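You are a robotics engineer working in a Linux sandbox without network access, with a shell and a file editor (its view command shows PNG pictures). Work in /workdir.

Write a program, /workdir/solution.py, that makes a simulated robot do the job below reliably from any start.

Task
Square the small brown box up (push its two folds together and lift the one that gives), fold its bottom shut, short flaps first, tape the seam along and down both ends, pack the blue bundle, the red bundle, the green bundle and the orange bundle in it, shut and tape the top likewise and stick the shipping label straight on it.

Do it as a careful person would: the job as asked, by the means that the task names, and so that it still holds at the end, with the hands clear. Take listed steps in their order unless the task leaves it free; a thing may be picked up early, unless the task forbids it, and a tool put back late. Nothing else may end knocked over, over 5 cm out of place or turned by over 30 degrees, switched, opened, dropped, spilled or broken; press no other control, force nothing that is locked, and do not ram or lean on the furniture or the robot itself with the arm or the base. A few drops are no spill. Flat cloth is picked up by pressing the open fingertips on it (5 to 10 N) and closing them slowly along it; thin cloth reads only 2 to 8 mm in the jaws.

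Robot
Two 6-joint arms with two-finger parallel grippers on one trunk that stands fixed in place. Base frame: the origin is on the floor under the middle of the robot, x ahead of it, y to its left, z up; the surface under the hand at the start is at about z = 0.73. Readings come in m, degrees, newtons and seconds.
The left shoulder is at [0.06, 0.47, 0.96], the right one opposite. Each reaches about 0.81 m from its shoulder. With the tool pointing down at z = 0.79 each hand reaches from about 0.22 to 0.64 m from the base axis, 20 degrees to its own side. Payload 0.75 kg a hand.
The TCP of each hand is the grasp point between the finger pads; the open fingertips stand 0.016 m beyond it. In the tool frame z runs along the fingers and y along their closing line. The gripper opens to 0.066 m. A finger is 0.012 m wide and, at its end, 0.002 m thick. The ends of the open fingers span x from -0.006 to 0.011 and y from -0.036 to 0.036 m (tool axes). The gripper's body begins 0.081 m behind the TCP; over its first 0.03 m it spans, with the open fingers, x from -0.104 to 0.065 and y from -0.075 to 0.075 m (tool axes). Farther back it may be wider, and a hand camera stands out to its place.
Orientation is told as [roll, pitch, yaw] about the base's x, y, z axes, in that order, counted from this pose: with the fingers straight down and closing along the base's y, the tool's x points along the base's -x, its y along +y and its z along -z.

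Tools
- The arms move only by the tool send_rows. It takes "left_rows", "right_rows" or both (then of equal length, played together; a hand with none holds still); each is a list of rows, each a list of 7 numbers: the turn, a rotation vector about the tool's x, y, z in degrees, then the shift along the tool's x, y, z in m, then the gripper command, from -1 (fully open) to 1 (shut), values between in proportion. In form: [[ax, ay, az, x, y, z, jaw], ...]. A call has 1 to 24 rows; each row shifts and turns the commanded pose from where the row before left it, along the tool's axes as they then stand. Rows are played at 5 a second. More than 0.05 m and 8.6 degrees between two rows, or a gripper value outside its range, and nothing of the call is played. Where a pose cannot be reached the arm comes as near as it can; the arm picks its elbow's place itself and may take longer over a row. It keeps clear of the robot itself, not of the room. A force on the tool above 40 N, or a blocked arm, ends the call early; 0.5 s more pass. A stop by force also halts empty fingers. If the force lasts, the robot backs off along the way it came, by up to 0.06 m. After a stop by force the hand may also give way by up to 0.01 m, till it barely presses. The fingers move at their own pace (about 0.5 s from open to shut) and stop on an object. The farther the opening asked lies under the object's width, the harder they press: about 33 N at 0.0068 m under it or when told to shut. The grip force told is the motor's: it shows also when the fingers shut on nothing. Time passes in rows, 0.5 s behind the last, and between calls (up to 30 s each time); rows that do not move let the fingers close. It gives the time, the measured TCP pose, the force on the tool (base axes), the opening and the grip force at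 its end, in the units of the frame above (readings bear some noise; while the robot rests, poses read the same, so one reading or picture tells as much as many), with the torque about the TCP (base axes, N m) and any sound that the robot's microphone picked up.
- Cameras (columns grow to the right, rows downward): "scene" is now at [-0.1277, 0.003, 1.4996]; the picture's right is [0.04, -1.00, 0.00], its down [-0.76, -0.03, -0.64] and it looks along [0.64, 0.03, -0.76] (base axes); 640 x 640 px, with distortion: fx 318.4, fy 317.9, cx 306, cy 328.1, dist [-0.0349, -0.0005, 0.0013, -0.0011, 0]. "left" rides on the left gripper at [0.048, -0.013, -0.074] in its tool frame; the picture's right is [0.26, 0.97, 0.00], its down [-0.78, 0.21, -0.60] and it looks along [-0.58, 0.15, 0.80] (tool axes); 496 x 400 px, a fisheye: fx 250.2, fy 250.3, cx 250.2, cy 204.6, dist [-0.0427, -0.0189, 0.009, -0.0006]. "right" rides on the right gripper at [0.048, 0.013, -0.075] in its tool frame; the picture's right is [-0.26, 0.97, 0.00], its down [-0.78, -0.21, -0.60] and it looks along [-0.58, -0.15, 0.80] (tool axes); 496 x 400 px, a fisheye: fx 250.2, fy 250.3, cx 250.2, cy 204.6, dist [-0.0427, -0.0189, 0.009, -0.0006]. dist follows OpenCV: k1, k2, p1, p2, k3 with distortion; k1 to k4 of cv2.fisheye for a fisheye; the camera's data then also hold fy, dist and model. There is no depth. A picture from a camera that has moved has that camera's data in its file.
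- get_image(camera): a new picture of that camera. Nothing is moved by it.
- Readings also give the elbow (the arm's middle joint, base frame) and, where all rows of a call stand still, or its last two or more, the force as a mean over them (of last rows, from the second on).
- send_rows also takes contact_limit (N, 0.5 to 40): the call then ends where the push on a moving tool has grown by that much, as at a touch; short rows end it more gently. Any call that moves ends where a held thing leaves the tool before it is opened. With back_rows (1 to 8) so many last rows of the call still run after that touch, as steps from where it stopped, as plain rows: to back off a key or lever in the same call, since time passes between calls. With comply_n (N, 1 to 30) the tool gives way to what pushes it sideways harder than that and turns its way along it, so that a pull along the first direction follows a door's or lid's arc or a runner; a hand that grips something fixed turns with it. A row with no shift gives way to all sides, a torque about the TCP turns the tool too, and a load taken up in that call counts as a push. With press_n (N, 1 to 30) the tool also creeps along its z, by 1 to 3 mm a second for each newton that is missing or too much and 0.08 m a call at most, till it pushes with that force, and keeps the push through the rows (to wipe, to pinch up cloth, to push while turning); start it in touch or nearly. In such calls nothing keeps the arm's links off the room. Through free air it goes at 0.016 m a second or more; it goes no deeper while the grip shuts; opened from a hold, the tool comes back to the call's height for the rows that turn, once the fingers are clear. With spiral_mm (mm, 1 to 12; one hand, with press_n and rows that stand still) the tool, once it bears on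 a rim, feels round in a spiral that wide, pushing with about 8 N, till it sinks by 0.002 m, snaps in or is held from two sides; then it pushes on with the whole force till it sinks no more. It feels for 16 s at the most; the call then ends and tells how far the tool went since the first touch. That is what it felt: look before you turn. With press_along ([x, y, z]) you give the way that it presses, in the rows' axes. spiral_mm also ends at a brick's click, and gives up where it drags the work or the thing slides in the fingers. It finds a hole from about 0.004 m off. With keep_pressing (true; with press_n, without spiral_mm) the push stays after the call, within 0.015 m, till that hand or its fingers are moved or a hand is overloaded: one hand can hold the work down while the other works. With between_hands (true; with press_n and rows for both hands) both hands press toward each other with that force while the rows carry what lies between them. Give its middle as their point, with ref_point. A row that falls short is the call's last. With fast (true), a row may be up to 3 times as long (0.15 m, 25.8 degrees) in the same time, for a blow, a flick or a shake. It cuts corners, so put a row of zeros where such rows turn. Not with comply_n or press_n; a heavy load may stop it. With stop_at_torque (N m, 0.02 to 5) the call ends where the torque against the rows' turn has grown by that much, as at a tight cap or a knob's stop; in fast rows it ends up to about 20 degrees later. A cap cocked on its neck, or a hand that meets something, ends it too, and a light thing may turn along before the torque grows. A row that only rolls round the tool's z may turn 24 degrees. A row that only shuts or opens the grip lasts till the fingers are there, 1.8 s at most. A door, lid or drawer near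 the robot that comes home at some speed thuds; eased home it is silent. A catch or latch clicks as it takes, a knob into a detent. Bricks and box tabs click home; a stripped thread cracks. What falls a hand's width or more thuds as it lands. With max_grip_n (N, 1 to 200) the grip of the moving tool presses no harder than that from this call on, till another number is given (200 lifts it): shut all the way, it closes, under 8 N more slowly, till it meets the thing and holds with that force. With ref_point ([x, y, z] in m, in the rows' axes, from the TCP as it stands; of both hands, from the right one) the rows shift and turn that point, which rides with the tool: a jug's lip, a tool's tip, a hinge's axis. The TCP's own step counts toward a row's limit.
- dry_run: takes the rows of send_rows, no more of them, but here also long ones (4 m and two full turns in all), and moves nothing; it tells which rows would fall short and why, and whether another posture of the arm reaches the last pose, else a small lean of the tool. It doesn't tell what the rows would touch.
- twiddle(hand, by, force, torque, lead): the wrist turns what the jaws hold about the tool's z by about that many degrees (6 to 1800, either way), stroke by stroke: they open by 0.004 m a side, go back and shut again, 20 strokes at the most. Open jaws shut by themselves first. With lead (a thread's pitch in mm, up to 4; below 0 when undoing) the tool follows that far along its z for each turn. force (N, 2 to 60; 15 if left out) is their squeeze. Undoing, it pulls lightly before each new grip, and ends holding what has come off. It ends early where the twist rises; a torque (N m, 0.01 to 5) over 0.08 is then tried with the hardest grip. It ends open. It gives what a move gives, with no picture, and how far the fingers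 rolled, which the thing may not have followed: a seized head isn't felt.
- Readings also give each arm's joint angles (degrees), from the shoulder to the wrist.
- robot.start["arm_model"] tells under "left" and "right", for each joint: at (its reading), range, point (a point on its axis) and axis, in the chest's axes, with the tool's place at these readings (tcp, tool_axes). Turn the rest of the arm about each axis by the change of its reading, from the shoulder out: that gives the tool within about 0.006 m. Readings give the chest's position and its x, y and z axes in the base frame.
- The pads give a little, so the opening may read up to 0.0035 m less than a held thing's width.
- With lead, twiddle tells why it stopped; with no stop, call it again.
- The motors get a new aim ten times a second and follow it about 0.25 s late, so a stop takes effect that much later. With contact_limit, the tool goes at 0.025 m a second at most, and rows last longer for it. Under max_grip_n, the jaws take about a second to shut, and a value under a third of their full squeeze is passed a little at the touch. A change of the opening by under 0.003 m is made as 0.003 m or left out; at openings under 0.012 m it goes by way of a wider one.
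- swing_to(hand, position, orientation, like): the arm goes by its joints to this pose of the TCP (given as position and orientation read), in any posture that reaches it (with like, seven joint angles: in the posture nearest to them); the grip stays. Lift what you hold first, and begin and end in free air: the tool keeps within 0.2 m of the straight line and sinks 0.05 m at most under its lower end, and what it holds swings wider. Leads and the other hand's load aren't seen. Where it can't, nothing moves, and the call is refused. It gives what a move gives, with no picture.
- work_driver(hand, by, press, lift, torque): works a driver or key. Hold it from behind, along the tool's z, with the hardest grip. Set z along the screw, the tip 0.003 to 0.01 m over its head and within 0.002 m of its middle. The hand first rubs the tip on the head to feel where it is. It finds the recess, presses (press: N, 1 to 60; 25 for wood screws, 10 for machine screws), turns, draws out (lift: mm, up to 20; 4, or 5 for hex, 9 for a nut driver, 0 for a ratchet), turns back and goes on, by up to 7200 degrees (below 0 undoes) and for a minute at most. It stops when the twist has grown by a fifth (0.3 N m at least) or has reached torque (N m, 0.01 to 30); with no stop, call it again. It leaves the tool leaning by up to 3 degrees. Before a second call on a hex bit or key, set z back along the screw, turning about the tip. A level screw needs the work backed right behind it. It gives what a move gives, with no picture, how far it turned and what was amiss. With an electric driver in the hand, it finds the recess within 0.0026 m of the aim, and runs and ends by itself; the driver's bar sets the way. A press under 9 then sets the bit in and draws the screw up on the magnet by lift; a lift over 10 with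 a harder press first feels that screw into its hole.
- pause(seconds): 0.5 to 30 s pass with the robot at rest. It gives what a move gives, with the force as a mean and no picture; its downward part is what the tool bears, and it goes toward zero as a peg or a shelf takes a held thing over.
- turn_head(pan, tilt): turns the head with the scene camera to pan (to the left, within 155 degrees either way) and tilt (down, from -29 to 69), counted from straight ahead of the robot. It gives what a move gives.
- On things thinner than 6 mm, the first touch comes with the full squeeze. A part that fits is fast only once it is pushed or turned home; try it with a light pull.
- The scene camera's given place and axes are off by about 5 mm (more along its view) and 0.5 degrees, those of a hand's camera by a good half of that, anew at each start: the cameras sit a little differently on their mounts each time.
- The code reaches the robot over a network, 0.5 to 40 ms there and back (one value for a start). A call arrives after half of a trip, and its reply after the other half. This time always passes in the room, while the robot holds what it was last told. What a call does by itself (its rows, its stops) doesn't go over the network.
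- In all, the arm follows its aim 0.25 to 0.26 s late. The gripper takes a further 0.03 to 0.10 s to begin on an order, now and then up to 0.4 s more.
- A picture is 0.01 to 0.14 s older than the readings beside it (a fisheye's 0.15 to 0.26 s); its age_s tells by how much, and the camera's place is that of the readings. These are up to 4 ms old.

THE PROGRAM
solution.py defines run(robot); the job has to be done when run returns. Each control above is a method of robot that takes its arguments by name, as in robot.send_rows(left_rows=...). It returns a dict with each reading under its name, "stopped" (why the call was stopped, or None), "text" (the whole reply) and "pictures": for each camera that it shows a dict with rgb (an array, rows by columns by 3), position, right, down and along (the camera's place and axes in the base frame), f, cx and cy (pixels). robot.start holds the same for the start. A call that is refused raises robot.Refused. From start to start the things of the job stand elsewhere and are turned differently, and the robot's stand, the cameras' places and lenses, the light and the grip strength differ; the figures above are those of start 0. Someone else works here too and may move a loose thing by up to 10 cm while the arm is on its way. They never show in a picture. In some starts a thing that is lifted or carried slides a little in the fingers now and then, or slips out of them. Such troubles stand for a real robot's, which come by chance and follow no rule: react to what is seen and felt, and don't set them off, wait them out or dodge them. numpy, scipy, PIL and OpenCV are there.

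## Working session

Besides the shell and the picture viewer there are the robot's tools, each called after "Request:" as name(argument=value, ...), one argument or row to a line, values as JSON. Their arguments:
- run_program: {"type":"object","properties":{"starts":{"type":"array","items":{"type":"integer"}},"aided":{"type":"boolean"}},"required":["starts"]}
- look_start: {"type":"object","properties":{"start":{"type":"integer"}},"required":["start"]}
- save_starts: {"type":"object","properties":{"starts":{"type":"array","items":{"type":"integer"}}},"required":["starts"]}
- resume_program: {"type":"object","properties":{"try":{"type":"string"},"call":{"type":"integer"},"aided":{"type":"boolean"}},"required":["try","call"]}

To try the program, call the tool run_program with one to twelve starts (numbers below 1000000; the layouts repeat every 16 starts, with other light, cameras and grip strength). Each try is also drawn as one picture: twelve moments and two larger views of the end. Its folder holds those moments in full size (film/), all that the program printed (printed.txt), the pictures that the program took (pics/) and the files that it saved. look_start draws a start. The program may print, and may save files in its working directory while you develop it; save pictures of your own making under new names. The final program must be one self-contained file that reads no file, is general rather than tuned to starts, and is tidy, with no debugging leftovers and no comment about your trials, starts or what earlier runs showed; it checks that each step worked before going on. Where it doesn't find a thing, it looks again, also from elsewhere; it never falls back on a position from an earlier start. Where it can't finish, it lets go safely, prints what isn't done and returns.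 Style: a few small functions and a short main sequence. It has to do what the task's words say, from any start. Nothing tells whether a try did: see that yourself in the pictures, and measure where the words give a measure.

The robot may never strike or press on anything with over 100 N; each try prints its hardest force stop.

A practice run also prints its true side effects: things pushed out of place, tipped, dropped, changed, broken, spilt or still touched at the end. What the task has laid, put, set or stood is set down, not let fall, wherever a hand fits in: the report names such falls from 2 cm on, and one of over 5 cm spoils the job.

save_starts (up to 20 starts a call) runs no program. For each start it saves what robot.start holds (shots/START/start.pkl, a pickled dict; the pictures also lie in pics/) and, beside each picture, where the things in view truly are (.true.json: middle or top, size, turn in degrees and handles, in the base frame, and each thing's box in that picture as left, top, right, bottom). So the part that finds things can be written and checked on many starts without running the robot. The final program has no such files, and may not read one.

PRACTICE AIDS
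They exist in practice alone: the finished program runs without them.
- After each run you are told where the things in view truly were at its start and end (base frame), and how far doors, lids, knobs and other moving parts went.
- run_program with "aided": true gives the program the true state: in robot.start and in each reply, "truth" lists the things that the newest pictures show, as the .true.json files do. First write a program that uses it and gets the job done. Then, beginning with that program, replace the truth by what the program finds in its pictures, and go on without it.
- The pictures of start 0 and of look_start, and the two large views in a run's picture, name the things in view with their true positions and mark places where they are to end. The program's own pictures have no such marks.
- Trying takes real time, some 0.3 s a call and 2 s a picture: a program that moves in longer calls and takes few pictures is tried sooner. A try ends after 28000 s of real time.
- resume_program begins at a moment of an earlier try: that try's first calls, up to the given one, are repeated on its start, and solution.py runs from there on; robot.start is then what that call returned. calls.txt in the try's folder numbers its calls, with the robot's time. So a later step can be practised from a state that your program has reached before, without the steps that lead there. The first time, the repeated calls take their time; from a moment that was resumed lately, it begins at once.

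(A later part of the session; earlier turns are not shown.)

View /tmp/m.png

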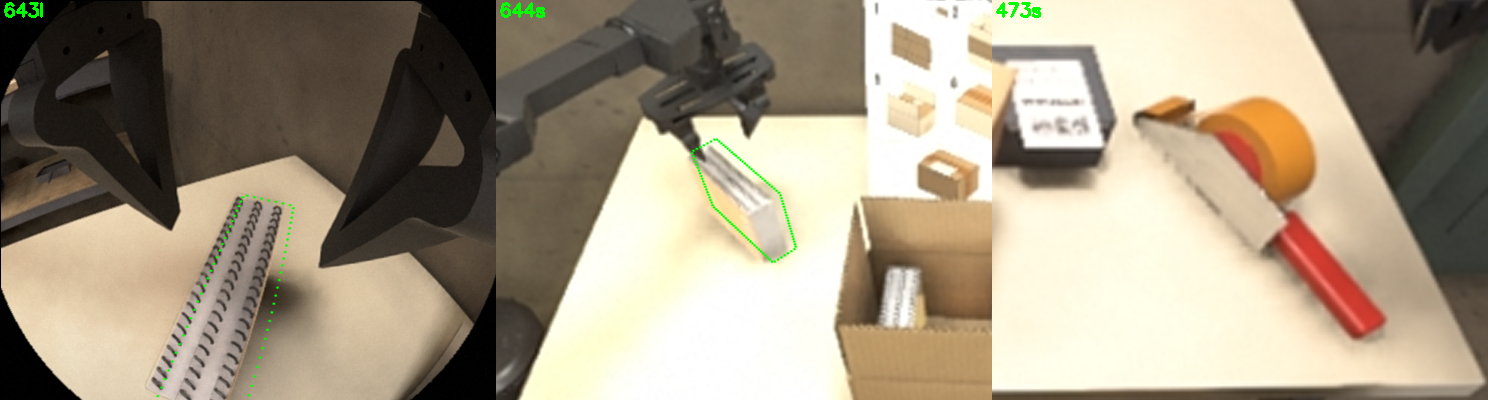

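```bash
cd /workdir; wc -l dev/*.py; ls
```

```text
   122 dev/base.py
    12 dev/crop.py
    77 dev/devtools.py
    13 dev/ed.py
     9 dev/ends.py
    53 dev/fake.py
   183 dev/find.py
    36 dev/layouts.py
    11 dev/lint.py
    50 dev/main.py
    18 dev/mont.py
   271 dev/motion.py
    45 dev/off.py
    29 dev/reach.py
   319 dev/s1.py
   592 dev/s2.py
     8 dev/see.py
    19 dev/slides.py
   244 dev/steps.py
    26 dev/stroke.py
     9 dev/t1.py
    20 dev/t2.py
     5 dev/t3.py
    48 dev/trace.py
   183 dev/vision.py
  2402 total
__pycache__
dev
pics
runs
shots
solution.py
start0
```

```bash
cd /workdir; cat dev/s1.py
```

```text
def tip(p, R, aside=0.0):
    """The tool with the end of its fingers at p; with aside, of the finger that stands so far along its y."""
    return pose(np.asarray(p, float) - R @ [0.003, aside, 0.016], R)


def leaning(toward, deg):
    """The fingers' direction when the hand leans this far from upright toward a level direction."""
    return -unit(toward) * np.sin(np.radians(deg)) - Z * np.cos(np.radians(deg))


def jaw_for(opening):
    return float(np.clip(1 - opening / 0.033, -1, 1))


def near(A, B, shift, turn):
    return np.all(np.less(gap(A, B), [shift, turn]))


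def easiest(h, ways, enough=14):
    """The first of these ways that leaves the arm's joints enough room, or else the roomiest."""
    tried = []
    for way in ways:
        tried.append((branch(h, way)[0], way))
        if tried[-1][0] >= enough:
            break
    return max(tried, key=lambda t: t[0])[1]


def park(rig, *hands):
    for h in hands or HANDS:
        rig.travel(h, PARKED)


def rise(rig, height, *hands):
    rig.relax(*hands)
    rig.move(speed=0.08, **{h: drawn_in(h, shifted(rig.goal(h), height * Z)) for h in hands})


def seek(rig, what, finder, **stations):
    """What the finder sees in the scene picture or, failing that, in the hands' pictures from these stations as well."""
    found, share = finder(look(rig, "scene"))
    if what != 'box': print('   seek', what, round(share, 2))
    if share < 0.5:
        views = [view for h, postures in stations.items() for view in survey(rig, h, postures)] + look(rig, "scene")
        found, share = max((finder(views[i:] + views[:i]) for i in range(len(views))), key=lambda found: found[1])
    require(share >= 0.35, f"the {what} was not found")
    return found


def expect(seen, **changes):
    """Notes a state in which the box may be found next."""
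    seen.likely.append(seen.box.but(**changes))


def locate(rig, seen):
    """Finds the box, as it was or in one of the states expected."""
    def finder(views):
        found = [find_box(views, box) for box in [seen.box] + seen.likely]
        print('   locate', rig.n, [(round(float(s), 2), round(b.opening), b.upper.round().astype(int).tolist()) for b, s in found])
        return max(found, key=lambda found: found[1])
    park(rig)
    seen.box, seen.likely = seek(rig, "box", finder, left=SURVEY[::4], right=SURVEY[::4]), []
    for arm in rig.arm.values():
        arm.clear = max(0.965, rim(seen.box.blocks)[:, 2].max() + 0.03)
    return seen.box


def reach_for_box(rig, seen, planner):
    """Brings the hands to the beginning of their ways round the box; anew if it is moved meanwhile."""
    for _ in range(3):
        ways = planner(seen.box.T)
        for h, way in ways.items():
            rig.enter(h, way)
        rig.settle(*ways)
        box, share = find_box(look(rig, "scene"), seen.box)
        if share < 0.5 or near(box.T, seen.box.T, 0.008, 4):
            return ways
        locate(rig, seen)
    raise Failed("the box does not stay in its place")


def take_bearings(rig, seen):
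    """Calibrates arms and cameras on the flat box and finds the things of the job."""
    for h in HANDS:
        rig.swing(h, PARKED)
    rig.grip(left=-1, right=-1)
    rig.call("turn_head", pan=0, tilt=52)
    views = look(rig, "scene")
    seen.box = find_box(views, seen.box, 0.2, 42)[0]
    views += survey(rig, "left", SURVEY) + survey(rig, "right", SURVEY)
    require(near(find_box(look(rig, "scene"), seen.box)[0].T, seen.box.T, 0.003, 1), "the box was moved")
    seen.box, seen.table = calibrate(rig, views, seen.box), table_corner(views[0])
    seen.label, seen.gun = seek(rig, "label", find_label, right=SURVEY), seek(rig, "tape gun", find_gun, right=SURVEY)
    survey_bundles(rig, seen, COLOURS, views[1:1 + len(SURVEY)])


def survey_bundles(rig, seen, colours, views=()):
    views = [*views, *survey(rig, "left", OVER_BUNDLES), *look(rig, "scene")]
    found = find_bundles(views, colours)
    print('   bundles', rig.n, {c: round(float(s), 3) for c, (T, s) in found.items()})
    for colour, (T, score) in found.items():
        require(score > 0.02, f"the {colour} bundle was not found")
        seen.bundles[colour] = T


def rim(blocks):
    return spots(blocks, *ribs(blocks, 0.025)[:2])


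def spacing(points, blocks):
    """The least level distance from the points to upright blocks; below naught inside of one."""
    least = np.full(points.shape[:-2], 1.0)
    for B, half in blocks:
        d = np.abs(at(inv(B), points)[..., :2]) - half[:2]
        least = np.minimum(least, (np.linalg.norm(np.maximum(d, 0), axis=-1) + np.minimum(d.max(axis=-1), 0)).min(axis=-1))
    return least


def level(T):
    """An upright frame on the table under the box, with y along the box's x."""
    return pose([*T[:2, 3], TABLE], rot(Z, heading(T) - 90))


BUNDLE_GRIP = pose([-0.008, 0, 0.05], aim(leaning(X, 14), x=X))


def grasp_way(T):
    """The left hand's way down on a standing bundle; for a far one the hand leans toward its shoulder."""
    def way(turn, roll):
        B = slid(T, 0, 0, turn)
        G = B @ BUNDLE_GRIP
        G = pose(G[:3, 3], rot(B[:3, 0], roll * np.sign(B[:3, 1] @ (T[:3, 3] - shoulder("left")))) @ G[:3, :3])
        return [G @ pose([0, 0, -0.06]), G, shifted(G, 0.03 * Z)]
    turns = sorted((0, 180), key=lambda turn: slid(T, 0, 0, turn)[:3, 0] @ (T[:3, 3] - shoulder("left") + 0.2 * Y))
    return easiest("left", (way(turn, roll) for roll in (0, 8, 16, 24) for turn in turns))


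def take_bundle(rig, seen, colour):
    """Grips a bundle from above."""
    for _ in range(3):
        rig.grip(left=jaw_for(0.06))
        way = grasp_way(seen.bundles[colour])
        rig.enter("left", way)
        views = look(rig, "left", "scene")
        T, score = bundle_near(views, wires(views), colour, seen.bundles[colour])
        if score > 0.02 and near(T, seen.bundles[colour], 0.015, 8):
            rig.settle("left")
            rig.move(speed=0.06, left=way[1])
            rig.grip(left=1)
            if 0.031 < rig.opening("left") < 0.044:
                return note_bundle(rig, seen.bundles[colour], inv(seen.bundles[colour]) @ way[1])
            release(rig, "left")
        survey_bundles(rig, seen, list(seen.bundles))
    raise Failed(f"the {colour} bundle could not be taken")


def note_bundle(rig, home, grip):
    rig.arm["left"].held = at(inv(grip), rim([(pose(), BUNDLE / 2)]))
    rig.arm["left"].home = [shifted(home, height * Z) @ grip for height in (0.03, 0)]
    return grip


def release(rig, h):
    """Opens the hand by a little and draws it back."""
    rig.relax(h)
    rig.grip(**{h: jaw_for(rig.opening(h) + 0.014)})
    rig.arm[h].held, rig.arm[h].home = np.zeros((0, 3)), None
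    back = rig.goal(h) @ pose(-0.04 * Z)
    rig.move(speed=0.06, **{h: drawn_in(h, back if clear_of_trunk(back) else shifted(rig.goal(h), 0.04 * Z))})


def put_back(rig, h):
    """Sets what the hand carries down where it was taken."""
    way = rig.arm[h].home
    rig.enter(h, way)
    rig.move(speed=0.1, **{h: way[-2]})
    rig.settle(h)
    rig.move(speed=0.04, **{h: shifted(way[-1], -0.002 * Z)})
    release(rig, h)


def free_spot(seen, colour, kept_clear):
    """The nearest free place for a bundle, and how high it has to be lifted on the straight way there."""
    T, (front, left) = seen.bundles[colour], seen.table
    others = [(B, BUNDLE / 2) for name, B in seen.bundles.items() if name != colour]
    shifts, spots = corners(np.arange(0.28, 0.63, 0.01), np.arange(0.1, left - 0.03, 0.01), T[2, 3]) - T[:3, 3], []
    for turn in (0, 15, -15, 30, -30, 60, -60, 90):
        way = [rim([(slid(T, 0, 0, s * turn), BUNDLE * [0.5, 0.5, 0.1])]) + s * shifts[:, None] for s in np.linspace(0, 1, 6)]
        room = [spacing(points, others + [(level(seen.box.T), [0.143, FOLD])]) for points in way]
        lifts = np.where(np.min(room, axis=0) < min(room[0][0] - 0.001, 0.012), 0.12, 0.008)
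        lack = np.sum(np.maximum([0.032 - spacing(way[-1], others), 0.015 - room[-1], 0.003 - spacing(way[-1], kept_clear),
                                  front - 0.02 - way[-1][..., 0].min(axis=1), way[-1][..., 1].max(axis=1) - left - 0.02,
                                  np.linalg.norm((T[:3, 3] + shifts - shoulder("left"))[:, :2], axis=1) - 0.56], 0), axis=0)
        cost = np.linalg.norm(shifts, axis=1) + abs(turn) / 1000 + 2 * lifts + 50 * lack
        spots.append((cost.min(), slid(T, *shifts[cost.argmin(), :2], turn), lifts[cost.argmin()]))
    return min(spots, key=lambda spot: spot[0])[1:]


def move_aside(rig, seen, colour, kept_clear):
    if near(free_spot(seen, colour, kept_clear)[0], seen.bundles[colour], 0.005, 5):
        return
    take_bundle(rig, seen, colour)
    T, (goal, lift) = seen.bundles[colour], free_spot(seen, colour, kept_clear)
    grip = slid(pose(), 0, 0, 180 * (rig.goal("left")[:3, 0] @ T[:3, 0] < 0)) @ BUNDLE_GRIP
    way = [shifted(G, lift * Z) for G in (rig.goal("left"), goal @ grip)]
    rig.arm["left"].load = BUNDLE_WEIGHT * Z
    rig.move(speed=0.08, left=[way[0], drawn_in("left", blend(*way, 0.5)), way[1]])
    rig.settle("left")
    rig.relax("left")
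    seen.bundles[colour] = goal
    rig.move(speed=0.05, left=goal @ grip)
    release(rig, "left")


HOOK = -0.025


def squaring_room(T):
    """The room that the flat box and the hands at its folds need."""
    return placed(level(T), [(pose(), [0.155, FOLD + 0.012]), (pose([0, FOLD, 0]), [0.1, 0.103]), (pose([HOOK + 0.005, 0.03, 0]), [0.04, FOLD + 0.105])])


def drag(rig, seen, goal):
    """Slides the flat box over the table under the fingertips."""
    def planner(T):
        holds = {h: tip([0, -0.1 * SIDE[h], 0.011], rot(X, 12 * SIDE[h]) @ DOWN) for h in HANDS}
        places = [shifted(level(T), 0.05 * Z)] + [blend(level(T), level(goal), s) for s in (0, 0.5, 1)]
        return {h: [P @ holds[h] for P in places] for h in HANDS}
    rig.grip(left=1, right=1)
    ways = reach_for_box(rig, seen, planner)
    for h, way in ways.items():
        rig.arm[h].load = -5 * Z
    rig.move(speed=0.05, **{h: way[1] for h, way in ways.items()})
    for h, way in ways.items():
        rig.arm[h].load = -5 * Z + 2 * unit(way[3][:3, 3] - way[1][:3, 3])
    rig.move(**{h: way[1] for h, way in ways.items()})
    rig.move(speed=0.05, spin=15, **{h: way[2:] for h, way in ways.items()})
    rise(rig, 0.05, *HANDS)


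def make_room(rig, seen):
    """Sets bundles aside and slides the flat box till the hands have room at both folds."""
    for _ in range(5):
        feeder = rim(placed(seen.label, FEEDER))
        goal = next(T for T in (lying(0.4, y) for y in np.arange(-0.08, 0.3, 0.005)) if spacing(feeder, squaring_room(T)) > 0.008)
        room = squaring_room(goal) + [(pose([0.4, 0, 0]), [0.2, 0.17])]
        for colour in sorted(seen.bundles, key=lambda colour: -seen.bundles[colour][1, 3]):
            if spacing(rim([(seen.bundles[colour], BUNDLE / 2)]), room) < 0:
                move_aside(rig, seen, colour, room)
        if near(level(locate(rig, seen).T), level(goal), 0.01, 2.5):
            return
        drag(rig, seen, goal)
    raise Failed("no room could be made round the box")


OPENING = ((0, 12, 28), (0, 25, 28), (2, 25, 28), (6, 25, 28), (11, 23, 28), (16, 21, 28), (22, 18, 28), (30, 14, 28), (40, 10, 28),
           (50, 7, 30), (60, 5, 34), (70, 4, 39), (80, 3, 42))


def at_folds(flat, angle, heights, roll=28, spare=0.0):
    """The left hand's shut tips against the fold that stays down, the right hand's outer pad on the one that rises."""
    cos, last, sin = *np.cos(np.radians([angle, min(angle, 80)])), np.sin(np.radians(angle))
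    left = [HOOK, FOLD - 2 * HALF[1] * (1 - last) + spare, heights["left"] + 0.008 * sin]
    right = [HOOK, 2 * HALF[1] * (last - cos) - FOLD - spare, heights["right"] + 2 * HALF[1] * sin]
    return {"left": flat @ tip(left, rot(X, -roll) @ DOWN, -0.002), "right": flat @ tip(right, rot(X, 14) @ DOWN, -0.033)}


def lift_fold(rig, flat, heights, steps):
    """Pushes the folds together while the right one is led along its arc; tells how far apart they are then."""
    for angle, force, roll in steps:
        for h in HANDS:
            rig.arm[h].load = force * SIDE[h] * flat[:3, :3] @ rot(X, -0.4 * angle) @ Y
        rig.move(speed=0.03, **at_folds(flat, angle, heights, roll))
    return np.linalg.norm(at(rig.pose("left"), [0, -0.002, 0.016]) - at(rig.pose("right"), [0, -0.033, 0.016]))


def hook_folds(rig, seen, height):
    """Feels for the table beside the folds and sets the fingers against them; tells the heights to work at."""
    def beside(T, z):
        return at_folds(level(T), 0, dict.fromkeys(HANDS, z), spare=0.01)
    rig.grip(left=1, right=-1)
    reach_for_box(rig, seen, lambda T: {h: [beside(T, z)[h] for z in (0.04, 0)] for h in HANDS})
    rig.move(speed=0.03, **beside(seen.box.T, -0.005))
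    heights = {h: rig.pose(h)[2, 3] - T[2, 3] + (height if h == "right" else -0.001) for h, T in beside(seen.box.T, 0).items()}
    rig.move(speed=0.03, **at_folds(level(seen.box.T), 0, heights, spare=0.006))
    rig.settle("right", within=0.001)
    rig.move(speed=0.02, **at_folds(level(seen.box.T), 0, heights, spare=-0.002))
    return heights


def square_up(rig, seen):
    """Pushes the folds together, lifts the one that gives and bends the box past square, so that it stays open."""
    if seen.box.opening > 60:
        return
    for height in (0.0108, 0.012, 0.0095, 0.013):
        make_room(rig, seen)
        heights, flat = hook_folds(rig, seen, height), level(seen.box.T)
        if 0.012 < lift_fold(rig, flat, heights, OPENING[:2]) - lift_fold(rig, flat, heights, OPENING[2:9]) < 0.045:
            break
        lift_fold(rig, flat, heights, [(angle, 8, roll) for angle, _, roll in OPENING[8::-2]])
        rig.relax(*HANDS)
        rig.move(speed=0.04, **at_folds(flat, 0, heights, spare=0.012))
    else:
        raise Failed("the box does not open")
    expect(seen, T=shifted(seen.box.T, flat[:3, 1] * (2 * HALF[1] * np.cos(np.radians(80)) - HALF[1])), opening=90)
    lift_fold(rig, flat, heights, OPENING[9:])
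    rig.relax(*HANDS)
    heights["right"] -= 0.021
    shear = [at_folds(flat, angle, heights)["right"] for angle in (82, 90, 100, 110, 120, 130)]
    rig.move(speed=0.03, right=shear[0])
    rig.move(speed=0.04, left=shifted(rig.goal("left"), 0.025 * Y + 0.005 * Z))
    park(rig, "left")
    rig.move(speed=0.05, right=shear[1:])
    rig.call("pause", seconds=8)
    rig.move(speed=0.05, right=shear[:0:-1])
    rise(rig, 0.05, "right")
    require(locate(rig, seen).opening > 60, "the box does not stay open")
```

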